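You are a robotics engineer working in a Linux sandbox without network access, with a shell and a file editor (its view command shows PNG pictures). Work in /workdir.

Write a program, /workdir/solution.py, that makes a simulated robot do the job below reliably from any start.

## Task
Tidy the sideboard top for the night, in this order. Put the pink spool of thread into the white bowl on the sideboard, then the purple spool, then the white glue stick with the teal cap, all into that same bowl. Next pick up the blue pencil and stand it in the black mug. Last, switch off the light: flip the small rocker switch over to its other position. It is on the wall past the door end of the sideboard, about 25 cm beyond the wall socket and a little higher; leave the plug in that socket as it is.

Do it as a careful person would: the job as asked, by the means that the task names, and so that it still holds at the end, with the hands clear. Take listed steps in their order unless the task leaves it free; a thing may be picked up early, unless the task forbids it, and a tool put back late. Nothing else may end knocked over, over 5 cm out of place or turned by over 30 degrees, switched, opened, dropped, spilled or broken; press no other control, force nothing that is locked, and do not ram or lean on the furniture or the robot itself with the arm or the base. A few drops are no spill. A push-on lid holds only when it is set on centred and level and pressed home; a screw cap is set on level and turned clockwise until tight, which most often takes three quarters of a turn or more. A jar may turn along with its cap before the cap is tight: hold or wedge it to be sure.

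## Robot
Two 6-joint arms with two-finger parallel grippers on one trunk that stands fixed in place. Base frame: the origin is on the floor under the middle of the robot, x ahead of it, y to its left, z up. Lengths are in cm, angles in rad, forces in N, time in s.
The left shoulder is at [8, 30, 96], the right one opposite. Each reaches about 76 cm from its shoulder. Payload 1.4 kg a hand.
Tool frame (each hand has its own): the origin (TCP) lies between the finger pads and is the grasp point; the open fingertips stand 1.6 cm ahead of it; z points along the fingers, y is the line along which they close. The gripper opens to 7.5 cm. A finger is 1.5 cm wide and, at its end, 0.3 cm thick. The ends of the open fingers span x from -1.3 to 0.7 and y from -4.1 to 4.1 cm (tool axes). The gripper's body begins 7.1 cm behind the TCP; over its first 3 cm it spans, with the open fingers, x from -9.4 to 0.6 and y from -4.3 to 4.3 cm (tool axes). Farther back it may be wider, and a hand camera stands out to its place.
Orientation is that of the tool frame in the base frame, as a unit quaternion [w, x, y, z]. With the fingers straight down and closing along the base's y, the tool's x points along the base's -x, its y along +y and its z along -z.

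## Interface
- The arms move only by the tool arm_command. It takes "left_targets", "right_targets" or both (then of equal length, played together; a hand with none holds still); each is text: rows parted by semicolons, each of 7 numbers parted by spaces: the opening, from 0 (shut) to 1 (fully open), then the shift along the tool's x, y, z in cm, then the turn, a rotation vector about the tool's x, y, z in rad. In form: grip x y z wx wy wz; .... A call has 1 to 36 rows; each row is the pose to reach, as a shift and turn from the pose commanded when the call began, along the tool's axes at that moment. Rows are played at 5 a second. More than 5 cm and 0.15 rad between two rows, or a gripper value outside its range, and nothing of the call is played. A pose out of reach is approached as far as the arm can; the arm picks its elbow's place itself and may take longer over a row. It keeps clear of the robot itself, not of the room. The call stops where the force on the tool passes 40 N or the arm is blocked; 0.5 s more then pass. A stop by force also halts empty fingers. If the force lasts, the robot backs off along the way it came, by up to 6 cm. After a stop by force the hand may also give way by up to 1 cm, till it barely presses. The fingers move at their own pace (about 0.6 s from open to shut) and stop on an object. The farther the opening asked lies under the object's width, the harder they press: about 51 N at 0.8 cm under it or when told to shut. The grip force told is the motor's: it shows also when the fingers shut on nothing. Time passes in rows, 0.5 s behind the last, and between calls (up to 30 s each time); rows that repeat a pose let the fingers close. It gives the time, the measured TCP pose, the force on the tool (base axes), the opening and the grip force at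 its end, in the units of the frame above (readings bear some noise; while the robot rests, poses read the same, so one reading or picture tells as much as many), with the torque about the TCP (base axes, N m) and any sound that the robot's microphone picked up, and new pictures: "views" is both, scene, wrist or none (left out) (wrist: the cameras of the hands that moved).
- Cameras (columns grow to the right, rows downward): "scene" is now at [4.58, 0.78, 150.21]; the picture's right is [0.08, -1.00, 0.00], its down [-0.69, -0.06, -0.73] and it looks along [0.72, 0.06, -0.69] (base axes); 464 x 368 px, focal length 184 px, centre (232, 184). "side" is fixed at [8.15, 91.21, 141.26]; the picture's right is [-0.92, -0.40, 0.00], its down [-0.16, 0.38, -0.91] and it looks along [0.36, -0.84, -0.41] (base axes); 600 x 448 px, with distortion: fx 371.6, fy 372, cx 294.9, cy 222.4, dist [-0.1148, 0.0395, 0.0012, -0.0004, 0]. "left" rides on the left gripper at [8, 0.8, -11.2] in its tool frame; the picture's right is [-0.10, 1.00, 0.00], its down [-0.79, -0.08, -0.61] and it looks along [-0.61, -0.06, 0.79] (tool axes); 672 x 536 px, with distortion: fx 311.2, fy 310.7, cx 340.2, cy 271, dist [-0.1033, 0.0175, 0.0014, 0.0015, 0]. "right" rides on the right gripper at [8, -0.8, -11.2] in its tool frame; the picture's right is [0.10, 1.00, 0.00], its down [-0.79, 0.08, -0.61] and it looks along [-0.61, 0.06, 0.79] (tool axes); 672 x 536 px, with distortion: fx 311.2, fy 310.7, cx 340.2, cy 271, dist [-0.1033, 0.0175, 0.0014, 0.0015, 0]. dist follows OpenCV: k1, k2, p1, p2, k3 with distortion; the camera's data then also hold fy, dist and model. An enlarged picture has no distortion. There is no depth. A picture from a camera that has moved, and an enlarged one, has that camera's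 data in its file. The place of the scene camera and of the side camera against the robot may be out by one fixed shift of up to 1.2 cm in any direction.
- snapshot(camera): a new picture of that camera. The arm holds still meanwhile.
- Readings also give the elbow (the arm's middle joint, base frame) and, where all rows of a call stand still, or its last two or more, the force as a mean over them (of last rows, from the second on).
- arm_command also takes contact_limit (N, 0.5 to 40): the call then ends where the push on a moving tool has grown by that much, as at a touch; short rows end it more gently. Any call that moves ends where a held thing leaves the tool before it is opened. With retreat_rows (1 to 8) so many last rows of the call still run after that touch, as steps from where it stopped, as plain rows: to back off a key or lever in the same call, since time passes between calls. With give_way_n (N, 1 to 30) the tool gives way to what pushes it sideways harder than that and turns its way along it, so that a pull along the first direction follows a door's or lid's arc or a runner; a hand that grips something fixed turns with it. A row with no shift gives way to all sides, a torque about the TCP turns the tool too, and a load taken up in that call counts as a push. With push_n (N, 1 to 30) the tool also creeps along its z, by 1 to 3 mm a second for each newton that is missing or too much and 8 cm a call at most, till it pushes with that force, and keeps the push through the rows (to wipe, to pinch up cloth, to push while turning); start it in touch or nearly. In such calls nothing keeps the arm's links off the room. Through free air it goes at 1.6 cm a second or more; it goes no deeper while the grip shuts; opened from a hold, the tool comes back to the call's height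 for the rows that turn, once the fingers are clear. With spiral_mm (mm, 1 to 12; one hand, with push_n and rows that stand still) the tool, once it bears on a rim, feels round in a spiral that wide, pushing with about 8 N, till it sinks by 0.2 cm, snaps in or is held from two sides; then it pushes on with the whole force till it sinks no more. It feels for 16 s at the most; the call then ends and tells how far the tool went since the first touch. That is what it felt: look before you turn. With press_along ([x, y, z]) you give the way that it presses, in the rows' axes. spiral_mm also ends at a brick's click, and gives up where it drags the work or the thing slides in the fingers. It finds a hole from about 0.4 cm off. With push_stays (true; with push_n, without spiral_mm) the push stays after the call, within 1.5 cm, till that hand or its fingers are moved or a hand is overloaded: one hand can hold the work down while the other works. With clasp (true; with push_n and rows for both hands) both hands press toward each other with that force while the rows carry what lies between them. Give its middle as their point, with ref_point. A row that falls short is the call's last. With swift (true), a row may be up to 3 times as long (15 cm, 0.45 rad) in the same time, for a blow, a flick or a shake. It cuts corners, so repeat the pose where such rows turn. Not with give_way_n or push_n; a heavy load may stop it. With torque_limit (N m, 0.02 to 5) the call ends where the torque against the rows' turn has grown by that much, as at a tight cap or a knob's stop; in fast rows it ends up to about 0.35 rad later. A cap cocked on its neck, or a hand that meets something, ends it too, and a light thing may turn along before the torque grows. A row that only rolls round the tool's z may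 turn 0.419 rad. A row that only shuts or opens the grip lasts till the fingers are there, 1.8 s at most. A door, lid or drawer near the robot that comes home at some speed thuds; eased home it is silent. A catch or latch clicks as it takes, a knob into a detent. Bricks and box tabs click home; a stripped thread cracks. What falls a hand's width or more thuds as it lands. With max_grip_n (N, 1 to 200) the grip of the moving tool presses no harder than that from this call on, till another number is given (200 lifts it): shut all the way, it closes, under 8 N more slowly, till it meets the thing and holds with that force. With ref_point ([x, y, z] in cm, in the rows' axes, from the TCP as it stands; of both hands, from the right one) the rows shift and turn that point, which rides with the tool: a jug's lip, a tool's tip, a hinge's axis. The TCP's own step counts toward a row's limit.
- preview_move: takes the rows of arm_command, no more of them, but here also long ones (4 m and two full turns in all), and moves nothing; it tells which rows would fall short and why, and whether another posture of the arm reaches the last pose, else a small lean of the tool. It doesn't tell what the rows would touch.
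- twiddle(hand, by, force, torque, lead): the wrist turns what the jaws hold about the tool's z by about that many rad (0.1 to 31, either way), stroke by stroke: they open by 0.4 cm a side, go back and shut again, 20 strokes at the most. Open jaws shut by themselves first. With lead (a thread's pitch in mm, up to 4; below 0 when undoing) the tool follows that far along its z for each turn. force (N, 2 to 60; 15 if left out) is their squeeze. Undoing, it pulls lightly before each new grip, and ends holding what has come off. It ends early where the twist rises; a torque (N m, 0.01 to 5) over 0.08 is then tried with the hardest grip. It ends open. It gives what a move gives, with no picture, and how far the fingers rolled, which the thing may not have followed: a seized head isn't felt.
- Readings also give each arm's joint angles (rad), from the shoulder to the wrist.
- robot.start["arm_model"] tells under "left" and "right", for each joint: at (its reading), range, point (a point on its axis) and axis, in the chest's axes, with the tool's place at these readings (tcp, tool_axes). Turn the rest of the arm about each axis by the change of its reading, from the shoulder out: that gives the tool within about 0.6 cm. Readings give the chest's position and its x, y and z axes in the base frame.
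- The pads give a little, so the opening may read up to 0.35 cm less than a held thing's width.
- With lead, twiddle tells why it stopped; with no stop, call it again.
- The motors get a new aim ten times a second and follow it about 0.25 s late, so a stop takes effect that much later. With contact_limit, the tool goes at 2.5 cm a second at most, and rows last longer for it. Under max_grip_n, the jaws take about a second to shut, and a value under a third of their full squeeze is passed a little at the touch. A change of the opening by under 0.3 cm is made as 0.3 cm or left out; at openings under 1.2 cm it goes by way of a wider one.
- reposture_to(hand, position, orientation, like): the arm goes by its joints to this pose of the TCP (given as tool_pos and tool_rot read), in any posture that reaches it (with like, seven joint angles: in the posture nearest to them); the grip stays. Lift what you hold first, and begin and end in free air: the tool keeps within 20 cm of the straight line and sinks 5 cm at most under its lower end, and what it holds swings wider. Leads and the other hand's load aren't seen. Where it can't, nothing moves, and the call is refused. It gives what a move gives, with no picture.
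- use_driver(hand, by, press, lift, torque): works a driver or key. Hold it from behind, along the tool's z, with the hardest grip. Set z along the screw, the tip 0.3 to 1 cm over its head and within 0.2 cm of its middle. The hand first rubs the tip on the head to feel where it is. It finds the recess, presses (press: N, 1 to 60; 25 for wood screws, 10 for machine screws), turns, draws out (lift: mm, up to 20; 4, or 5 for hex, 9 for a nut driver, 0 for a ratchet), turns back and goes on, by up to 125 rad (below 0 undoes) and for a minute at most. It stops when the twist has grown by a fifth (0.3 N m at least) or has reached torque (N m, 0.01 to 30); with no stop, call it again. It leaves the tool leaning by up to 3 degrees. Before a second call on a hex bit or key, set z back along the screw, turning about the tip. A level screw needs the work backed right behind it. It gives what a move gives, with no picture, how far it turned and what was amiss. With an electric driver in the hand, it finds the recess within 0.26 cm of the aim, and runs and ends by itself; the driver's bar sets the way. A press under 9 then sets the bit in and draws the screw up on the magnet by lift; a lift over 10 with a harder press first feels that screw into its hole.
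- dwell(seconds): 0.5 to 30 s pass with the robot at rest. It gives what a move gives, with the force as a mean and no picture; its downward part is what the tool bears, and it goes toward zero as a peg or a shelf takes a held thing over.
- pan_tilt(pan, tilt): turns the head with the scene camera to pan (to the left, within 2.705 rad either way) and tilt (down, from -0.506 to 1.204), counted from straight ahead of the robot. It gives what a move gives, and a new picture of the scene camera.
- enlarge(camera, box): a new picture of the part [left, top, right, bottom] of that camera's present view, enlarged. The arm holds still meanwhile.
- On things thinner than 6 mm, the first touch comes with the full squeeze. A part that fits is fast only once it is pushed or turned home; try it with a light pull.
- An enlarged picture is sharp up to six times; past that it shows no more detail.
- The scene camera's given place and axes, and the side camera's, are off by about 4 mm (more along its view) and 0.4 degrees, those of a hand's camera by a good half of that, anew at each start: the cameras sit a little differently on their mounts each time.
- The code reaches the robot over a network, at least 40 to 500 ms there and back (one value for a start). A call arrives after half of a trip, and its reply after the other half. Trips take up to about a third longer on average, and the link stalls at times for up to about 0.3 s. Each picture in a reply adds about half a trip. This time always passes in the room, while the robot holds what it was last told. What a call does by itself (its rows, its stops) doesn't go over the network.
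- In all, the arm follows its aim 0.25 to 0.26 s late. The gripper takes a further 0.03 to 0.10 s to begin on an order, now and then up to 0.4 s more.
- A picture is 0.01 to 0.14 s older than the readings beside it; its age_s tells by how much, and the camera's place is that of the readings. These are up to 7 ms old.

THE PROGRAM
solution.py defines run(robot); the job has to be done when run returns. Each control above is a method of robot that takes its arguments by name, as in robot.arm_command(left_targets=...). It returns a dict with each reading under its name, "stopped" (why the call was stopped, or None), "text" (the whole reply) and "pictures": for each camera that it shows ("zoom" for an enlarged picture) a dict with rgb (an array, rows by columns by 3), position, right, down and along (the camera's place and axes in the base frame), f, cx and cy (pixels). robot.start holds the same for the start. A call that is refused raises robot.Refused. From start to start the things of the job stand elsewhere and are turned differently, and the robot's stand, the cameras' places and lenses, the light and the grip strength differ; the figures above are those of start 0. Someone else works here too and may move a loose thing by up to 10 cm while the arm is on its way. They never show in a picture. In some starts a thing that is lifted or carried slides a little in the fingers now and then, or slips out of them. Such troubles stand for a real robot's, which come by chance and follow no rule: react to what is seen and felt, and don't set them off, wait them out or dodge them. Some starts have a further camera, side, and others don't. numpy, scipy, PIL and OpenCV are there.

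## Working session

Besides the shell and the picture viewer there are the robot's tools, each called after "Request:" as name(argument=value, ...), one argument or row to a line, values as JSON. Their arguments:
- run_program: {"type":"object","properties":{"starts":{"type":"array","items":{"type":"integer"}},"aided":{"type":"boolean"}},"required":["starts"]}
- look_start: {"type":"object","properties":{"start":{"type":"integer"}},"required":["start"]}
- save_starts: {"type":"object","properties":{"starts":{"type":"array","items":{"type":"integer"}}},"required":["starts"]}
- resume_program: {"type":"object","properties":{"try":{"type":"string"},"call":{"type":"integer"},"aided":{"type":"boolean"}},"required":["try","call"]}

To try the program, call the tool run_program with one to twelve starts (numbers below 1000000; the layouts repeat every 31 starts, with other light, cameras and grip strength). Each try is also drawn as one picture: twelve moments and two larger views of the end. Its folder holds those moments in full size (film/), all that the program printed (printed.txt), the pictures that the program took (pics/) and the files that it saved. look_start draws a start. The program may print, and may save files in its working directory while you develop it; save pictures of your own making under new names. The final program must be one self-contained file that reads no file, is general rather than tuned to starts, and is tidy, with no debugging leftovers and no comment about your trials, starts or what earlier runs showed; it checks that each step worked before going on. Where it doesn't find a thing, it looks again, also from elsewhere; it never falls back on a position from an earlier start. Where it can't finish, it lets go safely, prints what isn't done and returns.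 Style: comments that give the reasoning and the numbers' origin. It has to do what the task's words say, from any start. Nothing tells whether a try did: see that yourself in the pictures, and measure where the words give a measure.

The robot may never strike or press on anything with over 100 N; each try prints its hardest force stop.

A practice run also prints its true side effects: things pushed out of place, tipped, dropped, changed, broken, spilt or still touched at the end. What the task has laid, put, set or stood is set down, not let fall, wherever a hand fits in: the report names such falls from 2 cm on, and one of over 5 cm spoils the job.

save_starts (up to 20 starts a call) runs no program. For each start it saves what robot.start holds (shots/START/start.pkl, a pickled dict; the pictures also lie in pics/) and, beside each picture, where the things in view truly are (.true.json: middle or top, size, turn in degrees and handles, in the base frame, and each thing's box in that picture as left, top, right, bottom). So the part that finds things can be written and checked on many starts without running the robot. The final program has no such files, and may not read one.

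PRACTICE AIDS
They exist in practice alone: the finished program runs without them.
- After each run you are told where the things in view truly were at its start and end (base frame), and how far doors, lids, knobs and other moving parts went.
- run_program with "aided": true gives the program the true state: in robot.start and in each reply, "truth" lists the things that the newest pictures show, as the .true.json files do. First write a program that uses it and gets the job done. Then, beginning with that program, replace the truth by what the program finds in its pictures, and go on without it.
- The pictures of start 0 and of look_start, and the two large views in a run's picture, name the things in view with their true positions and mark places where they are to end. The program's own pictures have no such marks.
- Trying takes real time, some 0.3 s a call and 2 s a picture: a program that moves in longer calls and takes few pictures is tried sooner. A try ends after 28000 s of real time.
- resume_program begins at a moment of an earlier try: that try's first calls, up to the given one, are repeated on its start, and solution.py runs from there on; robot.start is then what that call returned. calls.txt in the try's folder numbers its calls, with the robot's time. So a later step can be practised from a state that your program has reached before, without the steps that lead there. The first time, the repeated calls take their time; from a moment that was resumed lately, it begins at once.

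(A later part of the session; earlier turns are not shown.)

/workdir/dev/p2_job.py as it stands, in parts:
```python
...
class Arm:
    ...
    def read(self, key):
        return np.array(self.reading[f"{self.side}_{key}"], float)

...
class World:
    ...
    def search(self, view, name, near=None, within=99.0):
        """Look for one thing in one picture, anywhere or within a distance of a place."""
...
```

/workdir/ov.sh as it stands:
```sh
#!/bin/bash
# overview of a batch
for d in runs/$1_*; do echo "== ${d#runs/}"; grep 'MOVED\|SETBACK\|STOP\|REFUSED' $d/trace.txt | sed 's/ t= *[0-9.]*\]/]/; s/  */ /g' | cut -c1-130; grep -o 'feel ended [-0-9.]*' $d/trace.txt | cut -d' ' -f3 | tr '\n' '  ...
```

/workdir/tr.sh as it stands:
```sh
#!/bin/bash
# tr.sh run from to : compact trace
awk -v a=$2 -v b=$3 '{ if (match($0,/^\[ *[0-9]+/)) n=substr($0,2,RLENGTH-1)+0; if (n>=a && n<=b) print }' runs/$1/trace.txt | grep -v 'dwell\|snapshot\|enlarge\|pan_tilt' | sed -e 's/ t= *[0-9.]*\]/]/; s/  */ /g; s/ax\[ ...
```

Request:
run_program(
  starts=[40,41,42,43,44,45,46,47],
  aided=true,
)

```text
start 40: the program ran to its end; ended at 329 s after 180 calls; force stops 0; side effects: none; picture: runs/014_start40/film.png
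truly, at the start (base frame, cm): thread spool middle [42.5, 0.2, 82.1], turned 175.0 degrees; finished blue flower bowl middle [53.8, 12.0, 83.0], turned -91.0 degrees; thread spool middle [53.5, -2.0, 82.1], turned -62.0 degrees; glue stick middle [44.9, -4.9, 84.8], turned 122.0 degrees; pencil middle [44.0, 28.5, 80.4], turned 15.0 degrees; mug middle [56.3, 42.1, 84.7], turned 168.0 degrees; light switch rocker middle [78.4, -30.0, 119.3], turned to 7.0 degrees (shut -7.0, open 7.0); iron heat dial middle [68.8, 14.5, 88.5], turned to 0.0 degrees (shut 0.0, open 270.0); iron middle [68.8, 16.0, 88.2], turned -90.0 degrees; silicone iron rest middle [68.8, 16.0, 80.3], turned -90.0 degrees; gift card middle [47.8, 67.0, 80.2], its own corners [[44.5, 73.6, 80.0], [43.6, 60.9, 80.0], [51.1, 60.4, 80.0], [52.0, 73.1, 80.0]], 100% lying open; iron cord middle [70.8, -7.7, 73.8]; top sideboard drawer middle [52.2, 62.0, 63.0], slid to 0.0 (shut 0.0, open 30.8); ink pad middle [67.8, 64.0, 80.8], turned -90.0 degrees
truly, at the end (base frame, cm): thread spool middle [51.7, 11.9, 82.6], turned -117.0 degrees; finished blue flower bowl middle [53.8, 12.0, 83.0], turned -91.0 degrees; thread spool middle [54.8, 13.7, 82.6], turned -108.0 degrees; glue stick middle [55.7, 9.8, 85.3], turned 141.0 degrees; pencil middle [58.1, 44.6, 88.8], turned 110.0 degrees; mug middle [56.3, 42.1, 84.7], turned 168.0 degrees; light switch rocker middle [78.4, -30.0, 119.3], turned to -7.0 degrees (shut -7.0, open 7.0); gift card middle [47.8, 67.0, 80.2], its own corners [[44.5, 73.6, 80.0], [43.6, 60.9, 80.0], [51.1, 60.4, 80.0], [52.0, 73.1, 80.0]], 100% lying open
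truly, parts that move: light switch rocker turns from -7 (shut) to 7 (open) degrees: 7 at the start, -7 to 7 on the way, -7 at the end; iron heat dial turns from 0 (shut) to 270 (open) degrees: 0 at the start, 0 to 0 on the way, 0 at the end; top sideboard drawer slides from 0 (shut) to 308 (open) mm: 0 at the start, 0 to 0 on the way, 0 at the end; right sideboard door turns from 0 (shut) to 108 (open) degrees: 0 at the start, 0 to 0 on the way, 0 at the end
All done.

start 41: the program ran to its end; ended at 325 s after 185 calls; force stops 0; side effects: none; picture: runs/014_start41/film.png
truly, at the start (base frame, cm): thread spool middle [51.3, -7.4, 82.1], turned -120.0 degrees; finished blue flower bowl middle [54.0, 5.0, 83.0], turned 90.0 degrees; thread spool middle [40.9, -10.9, 82.1], turned -171.0 degrees; glue stick middle [41.3, -2.9, 84.8], turned 158.0 degrees; pencil middle [41.6, 10.6, 80.4], turned -104.0 degrees; mug middle [50.9, 35.4, 84.7], turned 166.0 degrees; light switch rocker middle [78.4, -40.0, 119.3], turned to 7.0 degrees (shut -7.0, open 7.0); gift card middle [47.8, 57.0, 80.2], its own corners [[44.5, 63.6, 80.0], [43.6, 50.9, 80.0], [51.1, 50.4, 80.0], [52.0, 63.1, 80.0]], 100% lying open; top sideboard drawer middle [52.2, 52.0, 63.0], slid to 0.0 (shut 0.0, open 30.8); ink pad middle [67.8, 54.0, 80.8], turned -90.0 degrees; iron cord middle [70.8, -17.7, 73.8]; iron heat dial middle [68.8, 4.5, 88.5], turned to 0.0 degrees (shut 0.0, open 270.0); silicone iron rest middle [68.8, 6.0, 80.3], turned -90.0 degrees; iron middle [68.8, 6.0, 88.2], turned -90.0 degrees; iron plug middle [78.8, -16.0, 104.0], turned -90.0 degrees; stained plywood gift tag middle [47.8, 74.0, 80.1], turned -81.0 degrees
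truly, at the end (base frame, cm): thread spool middle [55.6, 7.6, 82.6], turned -104.0 degrees; finished blue flower bowl middle [54.0, 5.0, 83.0], turned 90.0 degrees; thread spool middle [54.0, 2.6, 82.6], turned 101.0 degrees; glue stick middle [52.8, 5.9, 85.3], turned 172.0 degrees; pencil middle [53.5, 36.7, 87.9], turned 56.0 degrees; mug middle [50.9, 35.4, 84.7], turned 166.0 degrees; light switch rocker middle [78.4, -40.0, 119.3], turned to -7.0 degrees (shut -7.0, open 7.0); gift card middle [47.8, 57.0, 80.2], its own corners [[44.5, 63.6, 80.0], [43.6, 50.9, 80.0], [51.1, 50.4, 80.0], [52.0, 63.1, 80.0]], 100% lying open; stained plywood gift tag middle [47.8, 74.0, 80.1], turned -81.0 degrees
truly, parts that move: light switch rocker turns from -7 (shut) to 7 (open) degrees: 7 at the start, -7 to 7 on the way, -7 at the end; top sideboard drawer slides from 0 (shut) to 308 (open) mm: 0 at the start, 0 to 0 on the way, 0 at the end; iron heat dial turns from 0 (shut) to 270 (open) degrees: 0 at the start, 0 to 0 on the way, 0 at the end; right sideboard door turns from 0 (shut) to 108 (open) degrees: 0 at the start, 0 to 0 on the way, 0 at the end
All done.

start 42: the program ran to its end; ended at 292 s after 181 calls; force stops 0; side effects: none; picture: runs/014_start42/film.png
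truly, at the start (base frame, cm): thread spool middle [39.2, -3.2, 82.1], turned 18.0 degrees; finished blue flower bowl middle [44.0, 10.0, 83.0], turned 90.0 degrees; thread spool middle [30.4, -10.6, 82.1], turned 14.0 degrees; glue stick middle [41.3, -8.1, 84.8], turned -63.0 degrees; pencil middle [38.5, 31.2, 80.4], turned 94.0 degrees; mug middle [59.7, 32.2, 84.7], turned 16.0 degrees; light switch rocker middle [68.4, -35.0, 119.3], turned to 7.0 degrees (shut -7.0, open 7.0); iron heat dial middle [58.8, 9.5, 88.5], turned to 0.0 degrees (shut 0.0, open 270.0); silicone iron rest middle [58.8, 11.0, 80.3], turned -90.0 degrees; iron middle [58.8, 11.0, 88.2], turned -90.0 degrees; iron cord middle [60.8, -12.7, 73.8]; gift card middle [37.8, 62.0, 80.2], its own corners [[34.5, 68.6, 80.0], [33.6, 55.9, 80.0], [41.1, 55.4, 80.0], [42.0, 68.1, 80.0]], 100% lying open; ink pad middle [57.8, 59.0, 80.8], turned -90.0 degrees; top sideboard drawer middle [42.2, 57.0, 63.0], slid to 0.0 (shut 0.0, open 30.8); iron plug middle [68.8, -11.0, 104.0], turned -90.0 degrees
truly, at the end (base frame, cm): thread spool middle [41.3, 10.2, 82.6], turned 81.0 degrees; finished blue flower bowl middle [44.0, 10.0, 83.0], turned 90.0 degrees; thread spool middle [46.0, 11.4, 82.6], turned 2.0 degrees; glue stick middle [44.7, 7.5, 85.3], turned -40.0 degrees; pencil middle [56.2, 34.0, 88.9], turned 111.0 degrees; mug middle [59.7, 32.2, 84.7], turned 16.0 degrees; light switch rocker middle [68.4, -35.0, 119.3], turned to -7.0 degrees (shut -7.0, open 7.0); gift card middle [37.8, 62.0, 80.2], its own corners [[34.5, 68.6, 80.0], [33.6, 55.9, 80.0], [41.1, 55.4, 80.0], [42.0, 68.1, 80.0]], 100% lying open; ink pad middle [57.8, 59.0, 80.8], turned -90.0 degrees; iron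 plug middle [68.8, -11.0, 104.0], turned -90.0 degrees
truly, parts that move: light switch rocker turns from -7 (shut) to 7 (open) degrees: 7 at the start, -7 to 7 on the way, -7 at the end; iron heat dial turns from 0 (shut) to 270 (open) degrees: 0 at the start, 0 to 0 on the way, 0 at the end; top sideboard drawer slides from 0 (shut) to 308 (open) mm: 0 at the start, 0 to 0 on the way, 0 at the end; right sideboard door turns from 0 (shut) to 108 (open) degrees: 0 at the start, 0 to 0 on the way, 0 at the end
All done.

start 43: the program ran to its end; ended at 305 s after 185 calls; force stops 0; side effects: none; picture: runs/014_start43/film.png
truly, at the start (base frame, cm): thread spool middle [43.0, 4.8, 82.1], turned 164.0 degrees; finished blue flower bowl middle [44.0, 15.0, 83.0], turned 90.0 degrees; thread spool middle [44.8, -5.8, 82.1], turned 43.0 degrees; glue stick middle [32.2, 15.2, 84.8], turned 106.0 degrees; pencil middle [39.6, 35.9, 80.4], turned 86.0 degrees; mug middle [56.8, 38.7, 84.7], turned 134.0 degrees; light switch rocker middle [68.4, -30.0, 119.3], turned to 7.0 degrees (shut -7.0, open 7.0); iron heat dial middle [58.8, 14.5, 88.5], turned to 0.0 degrees (shut 0.0, open 270.0); iron middle [58.8, 16.0, 88.2], turned -90.0 degrees; silicone iron rest middle [58.8, 16.0, 80.3], turned -90.0 degrees; iron cord middle [60.8, -7.7, 73.8]; gift card middle [37.8, 67.0, 80.2], its own corners [[34.5, 73.6, 80.0], [33.6, 60.9, 80.0], [41.1, 60.4, 80.0], [42.0, 73.1, 80.0]], 100% lying open; ink pad middle [57.8, 64.0, 80.8], turned -90.0 degrees; iron plug middle [68.8, -6.0, 104.0], turned -90.0 degrees; top sideboard drawer middle [42.2, 62.0, 63.0], slid to 0.0 (shut 0.0, open 30.8)
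truly, at the end (base frame, cm): thread spool middle [38.0, 20.5, 82.6], turned -177.0 degrees; finished blue flower bowl middle [40.7, 20.2, 83.0], turned 93.0 degrees; thread spool middle [42.0, 18.4, 82.6], turned 27.0 degrees; glue stick middle [41.1, 22.1, 85.3], turned 61.0 degrees; pencil middle [57.1, 40.1, 88.7], turned 112.0 degrees; mug middle [56.8, 38.7, 84.7], turned 134.0 degrees; light switch rocker middle [68.4, -30.0, 119.3], turned to -7.0 degrees (shut -7.0, open 7.0); gift card middle [37.8, 67.0, 80.2], its own corners [[34.5, 73.6, 80.0], [33.6, 60.9, 80.0], [41.1, 60.4, 80.0], [42.0, 73.1, 80.0]], 100% lying open; ink pad middle [57.8, 64.0, 80.8], turned -90.0 degrees
truly, parts that move: light switch rocker turns from -7 (shut) to 7 (open) degrees: 7 at the start, -7 to 7 on the way, -7 at the end; iron heat dial turns from 0 (shut) to 270 (open) degrees: 0 at the start, 0 to 0 on the way, 0 at the end; top sideboard drawer slides from 0 (shut) to 308 (open) mm: 0 at the start, 0 to 0 on the way, 0 at the end; right sideboard door turns from 0 (shut) to 108 (open) degrees: 0 at the start, 0 to 0 on the way, 0 at the end
All done.

start 44: the program ran to its end; ended at 273 s after 177 calls; force stops 0; side effects: none; picture: runs/014_start44/film.png
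truly, at the start (base frame, cm): thread spool middle [55.2, -8.3, 82.1], turned 76.0 degrees; finished blue flower bowl middle [49.0, 10.0, 83.0], turned 90.0 degrees; thread spool middle [48.7, -3.0, 82.1], turned 114.0 degrees; glue stick middle [35.5, 1.2, 84.8], turned -35.0 degrees; pencil middle [39.0, 29.2, 80.4], turned -124.0 degrees; mug middle [61.1, 35.7, 84.7], turned 9.0 degrees; light switch rocker middle [73.4, -35.0, 119.3], turned to 7.0 degrees (shut -7.0, open 7.0); iron heat dial middle [63.8, 9.5, 88.5], turned to 0.0 degrees (shut 0.0, open 270.0); silicone iron rest middle [63.8, 11.0, 80.3], turned -90.0 degrees; iron middle [63.8, 11.0, 88.2], turned -90.0 degrees; gift card middle [42.8, 62.0, 80.2], its own corners [[39.5, 68.6, 80.0], [38.6, 55.9, 80.0], [46.1, 55.4, 80.0], [47.0, 68.1, 80.0]], 100% lying open; iron cord middle [65.8, -12.7, 73.8]; ink pad middle [62.8, 59.0, 80.8], turned -90.0 degrees; top sideboard drawer middle [47.2, 57.0, 63.0], slid to 0.0 (shut 0.0, open 30.8); iron plug middle [73.8, -11.0, 104.0], turned -90.0 degrees
truly, at the end (base frame, cm): thread spool middle [50.2, 12.2, 82.6], turned 105.0 degrees; finished blue flower bowl middle [49.0, 10.0, 83.0], turned 90.0 degrees; thread spool middle [50.1, 8.4, 82.6], turned 129.0 degrees; glue stick middle [46.9, 9.9, 85.3], turned -20.0 degrees; pencil middle [58.1, 36.8, 87.8], turned -50.0 degrees; mug middle [61.1, 35.7, 84.7], turned 9.0 degrees; light switch rocker middle [73.4, -35.0, 119.3], turned to -7.0 degrees (shut -7.0, open 7.0); gift card middle [42.8, 62.0, 80.2], its own corners [[39.5, 68.6, 80.0], [38.6, 55.9, 80.0], [46.1, 55.4, 80.0], [47.0, 68.1, 80.0]], 100% lying open; ink pad middle [62.8, 59.0, 80.8], turned -90.0 degrees
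truly, parts that move: light switch rocker turns from -7 (shut) to 7 (open) degrees: 7 at the start, -7 to 7 on the way, -7 at the end; iron heat dial turns from 0 (shut) to 270 (open) degrees: 0 at the start, 0 to 0 on the way, 0 at the end; top sideboard drawer slides from 0 (shut) to 308 (open) mm: 0 at the start, 0 to 0 on the way, 0 at the end; right sideboard door turns from 0 (shut) to 108 (open) degrees: 0 at the start, 0 to 0 on the way, 0 at the end
All done.

start 45: the program ran to its end; ended at 292 s after 200 calls; force stops 0; side effects: none; picture: runs/014_start45/film.png
truly, at the start (base frame, cm): thread spool middle [42.2, -5.6, 82.1], turned 82.0 degrees; finished blue flower bowl middle [49.0, 15.0, 83.0], turned 90.0 degrees; thread spool middle [49.2, -4.5, 82.1], turned -95.0 degrees; glue stick middle [40.2, 3.3, 84.8], turned -29.0 degrees; pencil middle [38.9, 20.4, 80.4], turned -89.0 degrees; mug middle [54.5, 46.2, 84.7], turned 4.0 degrees; light switch rocker middle [73.4, -30.0, 119.3], turned to 7.0 degrees (shut -7.0, open 7.0); iron heat dial middle [63.8, 14.5, 88.5], turned to 0.0 degrees (shut 0.0, open 270.0); iron middle [63.8, 16.0, 88.2], turned -90.0 degrees; silicone iron rest middle [63.8, 16.0, 80.3], turned -90.0 degrees; iron cord middle [65.8, -7.7, 73.8]; gift card middle [42.8, 67.0, 80.2], its own corners [[39.5, 73.6, 80.0], [38.6, 60.9, 80.0], [46.1, 60.4, 80.0], [47.0, 73.1, 80.0]], 100% lying open; ink pad middle [62.8, 64.0, 80.8], turned -90.0 degrees; top sideboard drawer middle [47.2, 62.0, 63.0], slid to 0.0 (shut 0.0, open 30.8); iron plug middle [73.8, -6.0, 104.0], turned -90.0 degrees
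truly, at the end (base frame, cm): thread spool middle [46.8, 15.2, 82.6], turned 114.0 degrees; finished blue flower bowl middle [49.2, 14.9, 83.0], turned 90.0 degrees; thread spool middle [52.2, 15.1, 82.6], turned -55.0 degrees; glue stick middle [49.1, 12.8, 85.3], turned -7.0 degrees; pencil middle [52.0, 48.1, 87.9], turned -44.0 degrees; mug middle [54.3, 46.2, 84.7], turned 4.0 degrees; light switch rocker middle [73.4, -30.0, 119.3], turned to -7.0 degrees (shut -7.0, open 7.0); gift card middle [42.8, 67.0, 80.2], its own corners [[39.5, 73.6, 80.0], [38.6, 60.9, 80.0], [46.1, 60.4, 80.0], [47.0, 73.1, 80.0]], 100% lying open; ink pad middle [62.8, 64.0, 80.8], turned -90.0 degrees
truly, parts that move: light switch rocker turns from -7 (shut) to 7 (open) degrees: 7 at the start, -7 to 7 on the way, -7 at the end; iron heat dial turns from 0 (shut) to 270 (open) degrees: 0 at the start, 0 to 0 on the way, 0 at the end; top sideboard drawer slides from 0 (shut) to 308 (open) mm: 0 at the start, 0 to 0 on the way, 0 at the end; right sideboard door turns from 0 (shut) to 108 (open) degrees: 0 at the start, 0 to 0 on the way, 0 at the end; hole punch lever turns from 0 (shut) to 16 (open) degrees: -0 at the start, -0 to -0 on the way, -0 at the end
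Setback with the pencil: the pencil slipped out of the fingers
All done.

start 46: the program ran to its end; ended at 246 s after 147 calls; force stops 0; side effects: pencil on the floor; pencil was dropped, not set down; picture: runs/014_start46/film.png
truly, at the start (base frame, cm): thread spool middle [42.1, 0.3, 82.1], turned 85.0 degrees; finished blue flower bowl middle [54.0, 15.0, 83.0], turned 90.0 degrees; thread spool middle [47.8, 0.4, 82.1], turned -110.0 degrees; glue stick middle [43.1, 9.2, 84.8], turned 119.0 degrees; pencil middle [38.1, 22.3, 80.4], turned 90.0 degrees; mug middle [51.3, 41.8, 84.7], turned 118.0 degrees; light switch rocker middle [78.4, -30.0, 119.3], turned to 7.0 degrees (shut -7.0, open 7.0); iron heat dial middle [68.8, 14.5, 88.5], turned to 0.0 degrees (shut 0.0, open 270.0); iron middle [68.8, 16.0, 88.2], turned -90.0 degrees; silicone iron rest middle [68.8, 16.0, 80.3], turned -90.0 degrees; gift card middle [47.8, 67.0, 80.2], its own corners [[44.5, 73.6, 80.0], [43.6, 60.9, 80.0], [51.1, 60.4, 80.0], [52.0, 73.1, 80.0]], 100% lying open; iron cord middle [70.8, -7.7, 73.8]; top sideboard drawer middle [52.2, 62.0, 63.0], slid to 0.0 (shut 0.0, open 30.8); ink pad middle [67.8, 64.0, 80.8], turned -90.0 degrees
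truly, at the end (base frame, cm): thread spool middle [51.8, 14.7, 82.6], turned 98.0 degrees; finished blue flower bowl middle [54.0, 15.0, 83.0], turned 90.0 degrees; thread spool middle [54.9, 13.3, 82.6], turned -127.0 degrees; glue stick middle [55.3, 16.5, 85.3], turned 113.0 degrees; pencil middle [30.4, 22.0, 0.4], turned 101.0 degrees; mug middle [51.3, 41.8, 84.7], turned 118.0 degrees; light switch rocker middle [78.4, -30.0, 119.3], turned to 7.0 degrees (shut -7.0, open 7.0); gift card middle [47.8, 67.0, 80.2], its own corners [[44.5, 73.6, 80.0], [43.6, 60.9, 80.0], [51.1, 60.4, 80.0], [52.0, 73.1, 80.0]], 100% lying open; stained plywood gift tag middle [47.8, 84.0, 80.1], turned -81.0 degrees
truly, parts that move: light switch rocker turns from -7 (shut) to 7 (open) degrees: 7 at the start, 7 to 7 on the way, 7 at the end; iron heat dial turns from 0 (shut) to 270 (open) degrees: 0 at the start, 0 to 0 on the way, 0 at the end; top sideboard drawer slides from 0 (shut) to 308 (open) mm: 0 at the start, 0 to 0 on the way, 0 at the end; right sideboard door turns from 0 (shut) to 108 (open) degrees: 0 at the start, 0 to 0 on the way, 0 at the end
Setback with the pencil: the pencil slipped out of the fingers
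Not seen anywhere: pencil
Not done: pencil, light switch

start 47: the program ran to its end; ended at 331 s after 217 calls; force stops 0; side effects: none; picture: runs/014_start47/film.png
truly, at the start (base frame, cm): thread spool middle [45.8, 7.0, 82.1], turned -98.0 degrees; finished blue flower bowl middle [44.1, 19.2, 83.0], turned 91.0 degrees; thread spool middle [31.1, 5.9, 82.1], turned -1.0 degrees; glue stick middle [30.4, 10.9, 84.8], turned 39.0 degrees; pencil middle [33.5, 36.6, 80.4], turned 112.0 degrees; mug middle [50.4, 46.2, 84.7], turned 94.0 degrees; light switch rocker middle [68.4, -30.0, 119.3], turned to 7.0 degrees (shut -7.0, open 7.0); iron heat dial middle [58.8, 14.5, 88.5], turned to 0.0 degrees (shut 0.0, open 270.0); iron middle [58.8, 16.0, 88.2], turned -90.0 degrees; silicone iron rest middle [58.8, 16.0, 80.3], turned -90.0 degrees; iron cord middle [60.8, -7.7, 73.8]; gift card middle [37.8, 67.0, 80.2], its own corners [[34.5, 73.6, 80.0], [33.6, 60.9, 80.0], [41.1, 60.4, 80.0], [42.0, 73.1, 80.0]], 100% lying open; ink pad middle [57.8, 64.0, 80.8], turned -90.0 degrees; iron plug middle [68.8, -6.0, 104.0], turned -90.0 degrees; top sideboard drawer middle [42.2, 62.0, 63.0], slid to 0.0 (shut 0.0, open 30.8)
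truly, at the end (base frame, cm): thread spool middle [41.2, 18.2, 82.6], turned -24.0 degrees; finished blue flower bowl middle [44.1, 19.2, 83.0], turned 92.0 degrees; thread spool middle [45.8, 21.4, 82.6], turned -30.0 degrees; glue stick middle [45.0, 16.9, 85.3], turned -78.0 degrees; pencil middle [49.7, 47.0, 88.6], turned 114.0 degrees; mug middle [50.4, 46.2, 84.7], turned 94.0 degrees; light switch rocker middle [68.4, -30.0, 119.3], turned to -7.0 degrees (shut -7.0, open 7.0); gift card middle [37.8, 67.0, 80.2], its own corners [[34.5, 73.6, 80.0], [33.6, 60.9, 80.0], [41.1, 60.4, 80.0], [42.0, 73.1, 80.0]], 100% lying open; ink pad middle [57.8, 64.0, 80.8], turned -90.0 degrees
truly, parts that move: light switch rocker turns from -7 (shut) to 7 (open) degrees: 7 at the start, -7 to 7 on the way, -7 at the end; iron heat dial turns from 0 (shut) to 270 (open) degrees: 0 at the start, 0 to 0 on the way, 0 at the end; top sideboard drawer slides from 0 (shut) to 308 (open) mm: 0 at the start, 0 to 0 on the way, 0 at the end; right sideboard door turns from 0 (shut) to 108 (open) degrees: 0 at the start, 0 to 0 on the way, 0 at the end
Setback with the glue stick: the glue stick met something on its way into the bowl
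All done.
```

```bash
cd /workdir && ./ov.sh 014 | grep -v 'MOVED pencil.*89\.[01]\]' | cut -c1-120; for s in 45 46; do n=$(grep -m1 SETBACK runs/014_start$s/trace.txt | sed 's/\[ *\([0-9]*\).*/\1/'); echo "--- $s"; ./tr.sh 014_start$s $((n-12)) $((n+1)) | grep -v '^ ' | cut -c1-200; done
```

```text
== 014_start40
[ 80] MOVED purple spool [54.9, 13.7, 83.3] [54.8, 13.7, 82.6] z [81.0, 85.5] [80.5, 84.8] tilt 0
[ 81] MOVED pink spool [51.8, 12.1, 82.6] [51.6, 11.9, 82.6] z [80.5, 84.8] [80.5, 84.8] tilt 0
[132] MOVED pencil [44.0, 28.5, 80.4] [43.7, 30.4, 80.4] z [80.0, 80.8] [80.0, 80.8] tilt 2
0.10 -0.15 -0.03 0.32 -1.55 -0.04 
== 014_start41
[ 28] MOVED pink spool [51.3, -7.4, 82.1] [51.5, -7.6, 82.1] z [80.0, 84.3] [80.0, 84.3] tilt 0
-0.15 0.18 0.02 -0.92 0.35 -0.03 
== 014_start42
[ 42] MOVED pink spool [41.7, 10.1, 82.8] [41.3, 10.2, 82.6] z [80.5, 85.2] [80.5, 84.8] tilt 0
0.29 0.21 -0.06 -0.74 1.03 0.39 
== 014_start43
[ 15] MOVED bowl [44.0, 15.0, 83.0] [41.3, 19.2, 83.0] z [80.0, 86.1] [80.0, 86.1] tilt 0
[ 16] MOVED bowl [41.3, 19.2, 83.0] [40.6, 20.3, 83.0] z [80.0, 86.1] [80.0, 86.1] tilt 0
[ 67] MOVED purple spool [44.8, -5.8, 82.1] [44.6, -6.0, 82.2] z [80.0, 84.3] [80.0, 84.3] tilt 1
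0.26 0.29 -0.08 0.94 -0.50 -0.17 
== 014_start44
[ 28] MOVED pink spool [55.2, -8.3, 82.1] [55.4, -8.6, 82.2] z [80.0, 84.3] [80.0, 84.3] tilt 1
[ 81] MOVED pink spool [50.4, 12.0, 82.6] [50.2, 12.2, 82.6] z [80.5, 84.8] [80.5, 84.8] tilt 0
[150] MOVED pencil [58.7, 37.6, 88.1] [58.1, 36.8, 87.8] z [80.5, 95.7] [80.5, 95.0] tilt 123
-0.05 0.59 0.09 -0.36 0.10 -0.64 
== 014_start45
[ 66] MOVED purple spool [49.2, -4.5, 82.1] [49.5, -4.3, 82.2] z [80.0, 84.3] [80.0, 84.3] tilt 0
[ 81] MOVED purple spool [51.4, 15.0, 83.0] [52.2, 15.1, 82.6] z [80.2, 85.7] [80.5, 84.8] tilt 0
[133] MOVED pencil [38.9, 20.4, 80.4] [38.5, 20.4, 80.4] z [80.0, 80.8] [80.0, 80.8] tilt 1
[134] l rows=8 pos=[38.85 25.91 87. ] F=[-1. -0. -0.] open=0.0 gf=46.5 IH[-2.4 -0.4 5.2] z[79.9, 80.9] STOP stopped in r
[134] SETBACK descend the pencil slipped out of the fingers
[152] MOVED pencil [38.0, 20.4, 80.4] [36.9, 20.4, 80.5] z [79.9, 80.9] [80.0, 81.0] tilt 18
[170] MOVED mug [54.9, 46.5, 84.9] [54.3, 46.2, 84.7] z [79.5, 90.3] [80.0, 89.5] tilt 0
0.38 0.16 0.53 1.26 -0.25 -2.07 -0.17 
== 014_start46
[ 28] MOVED pink spool [42.1, 0.3, 82.1] [42.0, 0.0, 82.2] z [80.0, 84.3] [80.0, 84.3] tilt 0
[ 60] MOVED purple spool [47.8, 0.4, 82.1] [47.6, 0.2, 82.2] z [80.0, 84.3] [80.0, 84.3] tilt 0
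[127] l rows=8 pos=[37.52 18.85 86.99] F=[-0. 0. 0.] open=0.0 gf=42.3 IH[-31. -5.6 79.5] z[-0.1, 0.9] STOP stopped in ro
[127] SETBACK descend the pencil slipped out of the fingers
0.11 0.21 -0.04 -0.18 
== 014_start47
[ 28] MOVED pink spool [45.8, 7.0, 82.1] [45.5, 6.9, 82.1] z [80.0, 84.3] [80.0, 84.3] tilt 0
[ 82] MOVED pink spool [41.5, 18.8, 82.7] [41.1, 18.4, 82.6] z [80.5, 84.9] [80.5, 84.8] tilt 0
[ 98] MOVED glue stick [30.4, 10.9, 84.8] [30.1, 10.6, 84.8] z [80.0, 89.7] [80.0, 89.7] tilt 0
[107] MOVED pink spool [41.2, 18.5, 82.7] [41.9, 18.7, 82.9] z [80.5, 84.9] [80.2, 85.6] tilt 20
[108] MOVED pink spool [41.9, 18.7, 82.9] [41.2, 18.2, 82.7] z [80.2, 85.6] [80.5, 84.9] tilt 3
[108] SETBACK place the glue stick met something on its way into the bowl
[135] MOVED glue stick [33.0, 8.0, 84.8] [33.0, 7.7, 84.9] z [80.0, 89.7] [80.0, 89.7] tilt 0
0.49 0.10 -0.13 0.38 -0.25 -0.59 -0.06 
--- 45
[122] l rows=4 pos=[39.31 25.96 86.58] F=[-2. 0. 0.] open=3.38 
[123] l rows=4 pos=[39.77 26.03 84.75] F=[ 0. -0. 2.] open=3.38 
[125] look twist=[-7.16 1.88 -4.55] bias=[-1. 2.7 2.7 2.7 -0.8 0.9] yt(91, -20) 
[126] l rows=5 pos=[39.37 26.1 82.8 ] F=[-2. -1. 2.] open=3.38 
[126] feel line=[39.41 26.13 81.76]
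[127] l rows=4 pos=[39.29 26.21 82.12] F=[-0. -0. 1.] open=3.38 
[128] l rows=4 pos=[39.43 26.14 81.48] F=[-1. 0. 2.] open=3.38 
[129] l rows=4 pos=[39.44 26.15 80.81] F=[ 0. -0. 1.] open=3.38 
[130] l rows=4 pos=[39.48 26.12 80.42] F=[0. 1. 5.] open=3.38 
[131] l rows=4 pos=[39.47 26.09 80.33] F=[-0. 2. 8.] open=3.38 
[132] l rows=4 pos=[39.45 26.06 80.5 ] F=[0. 2. 2.] open=3.38 
[132] feel ended 1.26 past 
[133] MOVED pencil [38.9, 20.4, 80.4] [38.5, 20.4, 80.4] z [80.0, 80.8] [80.0, 80.8] tilt 1
[133] l rows=4 pos=[39.26 26.04 81.7 ] F=[0. 0. 2.] open=0.59 
[133] plan_lift [0. 0. 7.] 
[134] l rows=8 pos=[38.85 25.91 87. ] F=[-1. -0. -0.] open=0.0 IH[-2.4 -0.4 5.2] z[79.9, 80.9] STOP row 7 : the held thing left the tool 
[134] SETBACK descend the pencil slipped out of the fingers
[135] l rows=6 pos=[38.58 25.74 91.51] F=[-1. 0. -3.] open=0.0 
--- 46
[116] look twist=[-1.39 0.51 -6. ] bias=[-0.2 -0.3 -0.3 -0.3 1.2 5.5] yt(-89, -20) 
[116] register pencil moved=False offset=[-0.43 1.78 0.25] 
[116] notice False 
[116] inspect moved=False pencil: [37.59 23.7 80.4 ] ax[-0.03 1. 0. ] s1.00 err[-0.51 1.4 0. ] 
[116] descend left [37.72 18.7 81.76] yt(-89, -20) $0.26
[117] l rows=4 pos=[37.9 18.57 87.1 ] F=[ 0. -0. 3.] open=3.13 
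[118] l rows=4 pos=[37.74 18.74 84.24] F=[-1. 0. 2.] open=3.13 
[120] look twist=[-1.41 0.55 -5.78] bias=[-0.1 -0.3 -0.3 -0.3 1.3 5.4] yt(-89, -20) 
[121] l rows=4 pos=[37.5 18.76 82.89] F=[-2. 1. 2.] open=3.13 
[121] feel line=[37.72 18.7 81.76]
[122] l rows=4 pos=[37.64 18.7 82.19] F=[-2. 1. 1.] open=3.13 
[123] l rows=4 pos=[37.69 18.68 81.9 ] F=[-1. -0. 3.] open=3.13 
[124] l rows=4 pos=[37.76 18.64 81.85] F=[-1. -2. 8.] open=3.13 
[125] l rows=4 pos=[37.68 18.68 81.94] F=[ 1. -1. 2.] open=3.13 
[125] feel ended -0.18 past 
[126] l rows=4 pos=[37.72 18.7 81.76] F=[-1. -0. 2.] open=0.58 
[126] plan_lift [0. 0. 7.] 
[127] l rows=8 pos=[37.52 18.85 86.99] F=[-0. 0. 0.] open=0.0 IH[-31. -5.6 79.5] z[-0.1, 0.9] STOP row 7 : the held thing left the tool heard: thud
[127] SETBACK descend the pencil slipped out of the fingers
[128] l rows=6 pos=[37.4 19.01 91.44] F=[ 1. -0. -2.] open=0.0 
```

```bash
cd /workdir && sed -n 1,200p dev/shim.py | head -90; cat dev/lg.py
```

```text
# dev-only tracing wrapped round the program
import pickle as _pk, time as _tm, traceback as _tb, functools as _ft
np.set_printoptions(precision=2, suppress=True, linewidth=200)
_S = dict(n=0, t=0.0, truth={}, log=[], f=None)
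def _say(*a):
    if _S['f'] is None: _S['f'] = open('trace.txt', 'w')
    print(f"[{_S['n']:3d} t={_S['t']:6.1f}]", *a, file=_S['f'], flush=True)
def _take_truth(reply):
    T = reply.get('truth')
    if not T: return
    if isinstance(T, dict): T = T.get('things', [])
    sp = [t for t in T if t['name'] == 'thread spool']
    for t in T:
        if t['name'] != 'thread spool': _S['truth'][t['name']] = t
    if len(sp) == 2: _S['truth']['sp0'], _S['truth']['sp1'] = sp
    elif len(sp) == 1:
        ks = [k for k in ('sp0', 'sp1') if k in _S['truth']]
        if len(ks) == 2:
            k = min(ks, key=lambda k: norm(np.array(_S['truth'][k]['centre']) - sp[0]['centre']))
            _S['truth'][k] = sp[0]
_KEY = {PINK: 'sp0', PURPLE: 'sp1', GLUE: 'glue stick', PENCIL: 'pencil', MUG: 'mug', BOWL: 'finished blue flower bowl', 'switch': 'light switch rocker'}
def _true(name):
    t = _S['truth'].get(_KEY[name])
    if not t: return None
    c = np.array(t['centre'])
    if name == MUG: c = c - flat(np.array(t['handles'][0]) - c) * .35
    return c
def _d(name, thing):
    if thing is None: return f'{name}: None'
    c = _true(name)
    return f"{name}: {thing.centre} ax{np.round(thing.axis, 2)} s{thing.score:.2f}" + ('' if c is None else f' err{thing.centre - c}')
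def _yt(R):
    f = np.cross(R[:, 1], UP)
    return int(round(np.degrees(bearing(f)))), int(round(np.degrees(np.arctan2(R[:, 2] @ f, -R[2, 2]))))
class _Proxy:
    def __init__(s, r):
        s._r = r; s.start = r.start; s.Refused = r.Refused; _take_truth(r.start)
        _S['log'].append(('start', {}, {k: v for k, v in r.start.items()}))
    def __getattr__(s, name):
        fn = getattr(s._r, name)
        def call(**k):
            try: rep = fn(**k)
            except s._r.Refused as e:
                _say('REFUSED', name, e); raise
            if name != 'preview_move': _S['n'] += 1
            _S['t'] = rep.get('t', _S['t']); old = dict(_S['truth']); _take_truth(rep)
            job = _S.get('job'); heldn = [a.held[0] for a in job.arms.values() if a.held] if job else []
            for n_, k_ in _KEY.items():
                if k_ in old and n_ not in heldn and norm(np.array(old[k_]['centre']) - _S['truth'][k_]['centre']) > 0.25:
                    _say('MOVED', n_, old[k_]['centre'], _S['truth'][k_]['centre'], 'z', old[k_].get('foot_top_z'), _S['truth'][k_].get('foot_top_z'), 'tilt', _S['truth'][k_].get('tilt'))
            _S['log'].append((name, k, rep))
            if name == 'arm_command':
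                side = 'left' if 'left_targets' in k else 'right'
                rows = k[side + '_targets'].split(';')
                g = lambda key: np.array(rep[f'{side}_{key}'])
                ih = ''
                if job and job.arms[side].held and _true(job.arms[side].held[0]) is not None:
                    a_ = job.arms[side]; keep = a_.reading; a_.reading = rep; t_ = _S['truth'][_KEY[a_.held[0]]]
                    ih = f"IH{np.round((_true(a_.held[0]) - a_.read('tool_pos')) @ a_.axes - a_.held[1].centre, 1)} z{t_['foot_top_z']}"; a_.reading = keep
                _say(f"   {side[0]} rows={len(rows)} pos={g('tool_pos') + (job.arms[side].offset if job else 0)} F={np.round(g('wrist_force'), 0)} open={g('opening')} gf={g('finger_force')}", ih,
                     {a: b for a, b in k.items() if 'targets' not in a} or '', f"STOP {rep['stopped'].replace('the force on the tool changed by as much as was asked', 'touch').split('; the comm')[0]}" if rep['stopped'] else '',
                     ' '.join(l for l in rep['text'].split('\n') if 'heard' in l.lower() or 'reach' in l.lower()))
            else: _say('  ', name, k)
            return rep
        return call
def _wrap(owner, name, after=None, before=None):
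    fn = owner[name] if isinstance(owner, dict) else getattr(owner, name)
    @_ft.wraps(fn)
    def w(*a, **k):
        if before: _say(before(*a, **k))
        t0 = _tm.process_time()
        try: r = fn(*a, **k)
        except Setback as e:
            if not getattr(e, 'said', 0): _say('SETBACK', name, e); e.said = 1
            raise
        if after: _say(after(r, *a, **k), f'({_tm.process_time() - t0:.1f}s)')
        return r
    if isinstance(owner, dict): owner[name] = w
    else: setattr(owner, name, w)
exec(open('/workdir/dev/shim_hooks.py').read())
_run = run
def run(robot):
    try: _run(_Proxy(robot))
    except Exception:
        _say(_tb.format_exc()); print(_tb.format_exc()[-600:])
    finally:
        _say('END')
        for _, _, rep in _S['log']:
            for p in (rep.get('pictures') or {}).values(): p['rgb'] = cv2.imencode('.png', p['rgb'])[1]
        _pk.dump(_S['log'], open('log.pkl', 'wb'))
import pickle,sys,numpy as np,cv2
sys.path.insert(0,'/workdir/dev')
np.set_printoptions(precision=2,suppress=True,linewidth=200)
def load(run):
    L=pickle.load(open(f'/workdir/runs/{run}/log.pkl','rb'))
    return L
def pic(rep,cam=None):
    p=dict(rep['pictures'][cam] if cam else list(rep['pictures'].values())[0]);p['rgb']=cv2.imdecode(p['rgb'],1);return p
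KEY={'glue stick':'glue stick','pencil':'pencil','mug':'mug','finished blue flower bowl':'bowl','light switch rocker':'switch'}
def truths(L):
    """per log entry: name -> truth dict"""
    cur={};out=[]
    for n,k,r in L:
        T=r.get('truth') or []
        T=T['things'] if isinstance(T,dict) else T
        cur=dict(cur);sp=[t for t in T if t['name']=='thread spool']
        for t in T:
            if t['name'] in KEY:
                t=dict(t)
                if t['name']=='mug': c=np.array(t['centre']);t['centre']=c-(np.array(t['handles'][0])-c)*[.35,.35,0]
                cur[KEY[t['name']]]=t
        if len(sp)==2: cur['pink spool'],cur['purple spool']=sp
        elif len(sp)==1 and 'pink spool' in cur:
            cur[min(('pink spool','purple spool'),key=lambda k:np.linalg.norm(np.array(cur[k]['centre'])-sp[0]['centre']))]=sp[0]
        out.append(cur)
    return out
class Rb:
    def __init__(s,start): s.start=start
```

```bash
cd /workdir && python3 - <<'EOF'
import glob,re
for d in sorted(glob.glob('runs/01[0-4]_*')):
    L=open(d+'/trace.txt').read().split('\n')
    on=False
    for i,l in enumerate(L):
        if '======== pencil' in l: on=True
        if on and 'descend left' in l or on and 'descend right' in l: yt=re.search(r'yt\((.*?)\)',l).group(1)
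        if on and 'feel ended' in l and 'feel line' and re.search(r'open=3\.\d',L[i-1]):
            rows=[x for x in L[i+1:i+9] if 'rows=' in x][:2]
            g=lambda p,s:(re.search(p,s) or [0,'-'])[1]
            held=next((x for x in L[i+1:i+10] if 'descend ->' in x),'')
            print(d[5:],yt,'feel',g(r'ended (\S+)',l),'| open',g(r'open=(\S+)',rows[0]),'gf',g(r'gf=(\S+)',rows[0]),'|',g(r'open=(\S+)',rows[1]),re.sub(' +',' ',g(r'(IH\[.*?\] z\[.*?\])',rows[1])),'grip',g(r'array\(\[ *(\S+),',held))
EOF
```

```text
010_start10 -104, -10 feel -1.05 | open 0.56 gf 57.5 | 0.56 IH[-0.3 -0.6 0.2] z[85.1, 86.3] grip 4.66
010_start11 94, -20 feel -0.87 | open 0.6 gf 49.9 | 0.6 IH[-0.7 -0.1 0.1] z[84.5, 86.8] grip 4.04
010_start12 86, -20 feel 1.08 | open 0.61 gf 59.8 | 0.61 IH[ 1.1 -0.7 0.2] z[85.5, 86.5] grip 4.19
010_start13 -124, -20 feel 0.30 | open 0.54 gf 52.0 | 0.54 IH[ 0.2 0. -0.3] z[85.9, 87.1] grip 4.17
010_start2 71, -20 feel 0.11 | open 0.55 gf 52.4 | 0.55 IH[-0.1 0. 0.3] z[85.4, 86.5] grip 4.03
010_start9 15, 10 feel 0.12 | open 0.61 gf 50.8 | 0.61 IH[0.5 0. 0.1] z[85.5, 86.7] grip -0.98
011_start14 91, -20 feel 3.05 | open 0.0 gf 45.9 | 3.2 - grip -
011_start14 81, 10 feel 1.03 | open 0.53 gf 60.3 | 0.53 IH[-1.5 0.2 1.1] z[85.6, 86.9] grip 5.06
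011_start15 -90, -20 feel -0.30 | open 0.6 gf 59.7 | 0.58 IH[-0.5 -0.2 -0.1] z[85.7, 87.0] grip 4.28
011_start16 112, -20 feel -0.24 | open 0.59 gf 59.8 | 0.59 IH[0.2 0. 0.2] z[86.1, 87.0] grip 4.16
011_start17 -87, -20 feel -0.19 | open 0.59 gf 52.1 | 0.59 IH[0.1 0.4 0.1] z[85.8, 86.9] grip 4.18
011_start18 -89, 0 feel 0.63 | open 0.6 gf 49.8 | 0.6 IH[1.5 0.3 0.4] z[85.3, 86.5] grip 4.98
011_start19 94, -20 feel 0.27 | open 0.54 gf 57.9 | 0.54 IH[-0. 0.1 0.5] z[85.3, 86.6] grip 4.01
011_start20 -126, -20 feel -0.54 | open 0.62 gf 52.2 | 0.62 IH[ 0.3 -0.3 0.6] z[86.2, 87.3] grip 4.04
011_start9 -5, 0 feel 0.54 | open 0.56 gf 51.0 | 0.56 IH[ 0.1 0.2 -0.4] z[85.5, 87.4] grip 4.73
012_start14 91, -20 feel 1.01 | open 0.59 gf 60.5 | 0.59 IH[ 0.1 -0.5 0.5] z[85.7, 86.7] grip 4.04
012_start18 -89, 0 feel 0.65 | open 0.6 gf 50.3 | 0.6 IH[1.5 0.4 0.4] z[85.5, 86.8] grip -1.
012_start21 106, -20 feel 0.35 | open 0.61 gf 58.7 | 0.61 IH[ 0.5 -0.3 0.2] z[86.2, 87.2] grip 4.06
012_start22 82, -20 feel -0.66 | open 0.55 gf 56.8 | 0.55 IH[-1.2 -0. -0.3] z[85.9, 87.0] grip 4.19
012_start23 -109, -20 feel 0.18 | open 0.6 gf 60.6 | 0.6 IH[-0.1 0.8 -0.2] z[85.6, 86.7] grip 4.21
012_start24 -120, -20 feel 0.57 | open 0.52 gf 59.7 | 0.52 IH[ 0.5 0.3 -0.1] z[85.2, 86.5] grip 3.86
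012_start25 85, -20 feel 0.72 | open 0.56 gf 56.1 | 0.56 IH[ 0.4 -0.8 -0.5] z[85.6, 86.6] grip 4.13
012_start26 100, -10 feel -0.06 | open 0.61 gf 56.6 | 0.61 IH[0.6 0.1 0.1] z[86.1, 87.0] grip -0.98
013_start0 127, -20 feel -0.58 | open 0.6 gf 51.2 | 0.58 IH[-0.7 0.1 0.2] z[85.9, 86.9] grip 4.06
013_start22 82, -20 feel -0.98 | open 0.55 gf 56.9 | 0.55 IH[-1.1 -0. -0.4] z[85.7, 86.9] grip 4.11
013_start27 87, -20 feel -0.36 | open 0.55 gf 49.8 | 0.55 IH[-0.1 -0.6 0.2] z[85.9, 86.9] grip 4.12
013_start28 76, -20 feel 0.67 | open 0.55 gf 58.0 | 0.55 IH[ 0.5 -0.5 -0. ] z[85.5, 86.6] grip 4.13
013_start29 104, -20 feel -0.16 | open 0.62 gf 57.9 | 0.0 IH[-2.8 -0.5 5.1] z[79.8, 80.9] grip -
013_start29 105, 10 feel -0.05 | open 0.55 gf 57.7 | 0.55 IH[ 0.4 -0.1 -0.1] z[85.6, 86.6] grip 5.19
013_start30 -128, -20 feel -0.24 | open 0.62 gf 57.9 | 0.62 IH[ 0.2 -0.2 0.5] z[86.2, 87.0] grip 4.15
013_start5 -116, -10 feel -0.55 | open 0.54 gf 58.1 | 0.54 IH[ 0.6 -0.3 0.3] z[86.0, 87.2] grip 4.55
013_start6 119, -20 feel -0.08 | open 0.6 gf 52.7 | 0.57 IH[-0.9 -0.6 -0.1] z[83.5, 86.6] grip 4.01
014_start40 -4, 0 feel 0.32 | open 0.6 gf 50.8 | 0.6 IH[0.5 0.2 0.1] z[85.2, 86.5] grip 4.71
014_start41 -104, 0 feel -0.92 | open 0.6 gf 57.4 | 0.6 IH[-0.5 -0.4 -0. ] z[85.5, 86.5] grip 4.94
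014_start42 94, -20 feel -0.74 | open 0.55 gf 50.0 | 0.55 IH[-1. -0.1 -0.2] z[85.7, 86.9] grip 4.03
014_start43 86, -20 feel 0.94 | open 0.53 gf 60.5 | 0.55 IH[ 1.1 -0.7 0.1] z[85.5, 86.8] grip 4.21
014_start44 57, -10 feel -0.36 | open 0.56 gf 51.9 | 0.56 IH[-0.7 -0.1 0.3] z[85.4, 86.7] grip 4.71
014_start45 91, -20 feel 1.26 | open 0.59 gf 60.2 | 0.0 IH[-2.4 -0.4 5.2] z[79.9, 80.9] grip -
014_start45 80, 0 feel -0.25 | open 0.56 gf 59.8 | 0.53 IH[-0.4 0.2 1. ] z[85.1, 86.9] grip 4.88
014_start46 -89, -20 feel -0.18 | open 0.58 gf 59.5 | 0.0 IH[-31. -5.6 79.5] z[-0.1, 0.9] grip -
014_start47 112, -20 feel -0.25 | open 0.62 gf 60.6 | 0.62 IH[0.2 0. 0.2] z[86.1, 86.9] grip 4.16
```

```bash
cd /workdir && sed -n 124,130p runs/014_start46/calls.txt | cut -c1-420; cat > solution.py <<'EOF'
import numpy as np
from scipy.spatial.transform import Rotation
def run(robot):
    r=robot.start
    def show(r,tag):
        T=r.get('truth') or []
        T=T['things'] if isinstance(T,dict) else T
        p=[t for t in T if t['name']=='pencil']
        print(tag,r['t'],r['left_tool_pos'],'open',r['left_opening'],'gf',r['left_finger_force'],[(t['centre'],t['foot_top_z'],t.get('tilt')) for t in p],r.get('stopped'))
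    show(r,'start')
    for i in range(14):
        w,x,y,z=r['left_tool_rot'];R=Rotation.from_quat([x,y,z,w]).as_matrix()
        d=np.array([0,0,0.5])@R
        r=robot.arm_command(left_targets="0 %.3f %.3f %.3f 0 0 0"%tuple(d),views='wrist' if i in(0,3) else 'none')
        show(r,i)
        if i==0:
            robot.enlarge(camera='left',box=[260,190,420,320])
EOF
```

```text
124 201.2 s arm_command
125 202.7 s arm_command
126 204.4 s arm_command
127 206.8 s arm_command
128 208.7 s arm_command
129 214.2 s arm_command
130 215.4 s pan_tilt
```

Request:
resume_program(
  try="runs/014_start46",
  call=126,
  aided=true,
)

```text
start 46: the program ran to its end; ended at 218 s after 15 calls; force stops 0; side effects: pencil is still touched; picture: runs/015_start46/film.png
truly, at the start (base frame, cm): thread spool middle [42.1, 0.3, 82.1], turned 85.0 degrees; finished blue flower bowl middle [54.0, 15.0, 83.0], turned 90.0 degrees; thread spool middle [47.8, 0.4, 82.1], turned -110.0 degrees; glue stick middle [43.1, 9.2, 84.8], turned 119.0 degrees; pencil middle [38.1, 22.3, 80.4], turned 90.0 degrees; mug middle [51.3, 41.8, 84.7], turned 118.0 degrees; light switch rocker middle [78.4, -30.0, 119.3], turned to 7.0 degrees (shut -7.0, open 7.0); iron heat dial middle [68.8, 14.5, 88.5], turned to 0.0 degrees (shut 0.0, open 270.0); iron middle [68.8, 16.0, 88.2], turned -90.0 degrees; silicone iron rest middle [68.8, 16.0, 80.3], turned -90.0 degrees; gift card middle [47.8, 67.0, 80.2], its own corners [[44.5, 73.6, 80.0], [43.6, 60.9, 80.0], [51.1, 60.4, 80.0], [52.0, 73.1, 80.0]], 100% lying open; iron cord middle [70.8, -7.7, 73.8]; top sideboard drawer middle [52.2, 62.0, 63.0], slid to 0.0 (shut 0.0, open 30.8); ink pad middle [67.8, 64.0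, 80.8], turned -90.0 degrees
truly, at the end (base frame, cm): thread spool middle [51.8, 14.7, 82.6], turned 98.0 degrees; finished blue flower bowl middle [54.0, 15.0, 83.0], turned 90.0 degrees; thread spool middle [54.9, 13.3, 82.6], turned -127.0 degrees; glue stick middle [55.3, 16.5, 85.3], turned 113.0 degrees; pencil middle [37.6, 22.5, 85.7], turned 92.0 degrees; mug middle [51.3, 41.8, 84.7], turned 118.0 degrees; light switch rocker middle [78.4, -30.0, 119.3], turned to 7.0 degrees (shut -7.0, open 7.0); iron heat dial middle [68.8, 14.5, 88.5], turned to 0.0 degrees (shut 0.0, open 270.0); iron middle [68.8, 16.0, 88.2], turned -90.0 degrees; silicone iron rest middle [68.8, 16.0, 80.3], turned -90.0 degrees; iron cord middle [70.8, -7.7, 73.8]
truly, parts that move: light switch rocker turns from -7 (shut) to 7 (open) degrees: 7 at the start, 7 to 7 on the way, 7 at the end; iron heat dial turns from 0 (shut) to 270 (open) degrees: 0 at the start, 0 to 0 on the way, 0 at the end; top sideboard drawer slides from 0 (shut) to 308 (open) mm: 0 at the start, 0 to 0 on the way, 0 at the end; right sideboard door turns from 0 (shut) to 108 (open) degrees: 0 at the start, 0 to 0 on the way, 0 at the end
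start 204.4 [38.26, 17.02, 81.68] open 0.58 gf 60.2 [([37.9, 22.3, 80.4], [80.0, 80.8], 4)] None
0 205.3 [38.22, 17.07, 81.73] open 0.58 gf 59.9 [([37.9, 22.4, 80.4], [80.0, 80.9], 4)] None
1 206.6 [38.11, 17.16, 81.92] open 0.58 gf 59.6 [([37.8, 22.4, 80.6], [80.1, 81.1], 4)] None
2 207.5 [37.98, 17.23, 82.11] open 0.58 gf 59.7 [([37.6, 22.6, 80.8], [80.3, 81.4], 5)] None
3 208.4 [37.96, 17.28, 82.67] open 0.58 gf 60.2 [([37.6, 22.6, 81.4], [80.8, 81.9], 5)] None
4 209.4 [37.95, 17.28, 83.15] open 0.71 gf 0.3 [([37.5, 22.6, 81.7], [81.2, 82.3], 7)] None
5 210.3 [37.91, 17.3, 83.62] open 0.54 gf 60.5 [([37.5, 22.6, 81.7], [80.4, 83.0], 18)] None
6 211.2 [37.92, 17.33, 84.14] open 0.54 gf 60.3 [([37.5, 22.6, 82.2], [81.0, 83.5], 18)] None
7 212.2 [37.97, 17.27, 84.59] open 0.54 gf 60.2 [([37.5, 22.6, 82.7], [81.4, 84.0], 19)] None
8 213.1 [37.94, 17.28, 85.13] open 0.54 gf 60.2 [([37.5, 22.6, 83.3], [82.0, 84.6], 19)] None
9 214.0 [37.96, 17.28, 85.59] open 0.54 gf 59.8 [([37.5, 22.6, 83.7], [82.4, 85.0], 19)] None
10 215.0 [38.03, 17.27, 86.03] open 0.54 gf 59.7 [([37.5, 22.6, 84.2], [82.9, 85.4], 19)] None
11 215.9 [38.02, 17.25, 86.53] open 0.54 gf 60.3 [([37.6, 22.6, 84.7], [83.4, 86.0], 19)] None
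12 216.8 [37.98, 17.24, 87.06] open 0.54 gf 60.6 [([37.5, 22.6, 85.2], [83.9, 86.5], 19)] None
13 217.7 [38.03, 17.17, 87.6] open 0.54 gf 59.9 [([37.6, 22.5, 85.7], [84.4, 87.0], 19)] None
```

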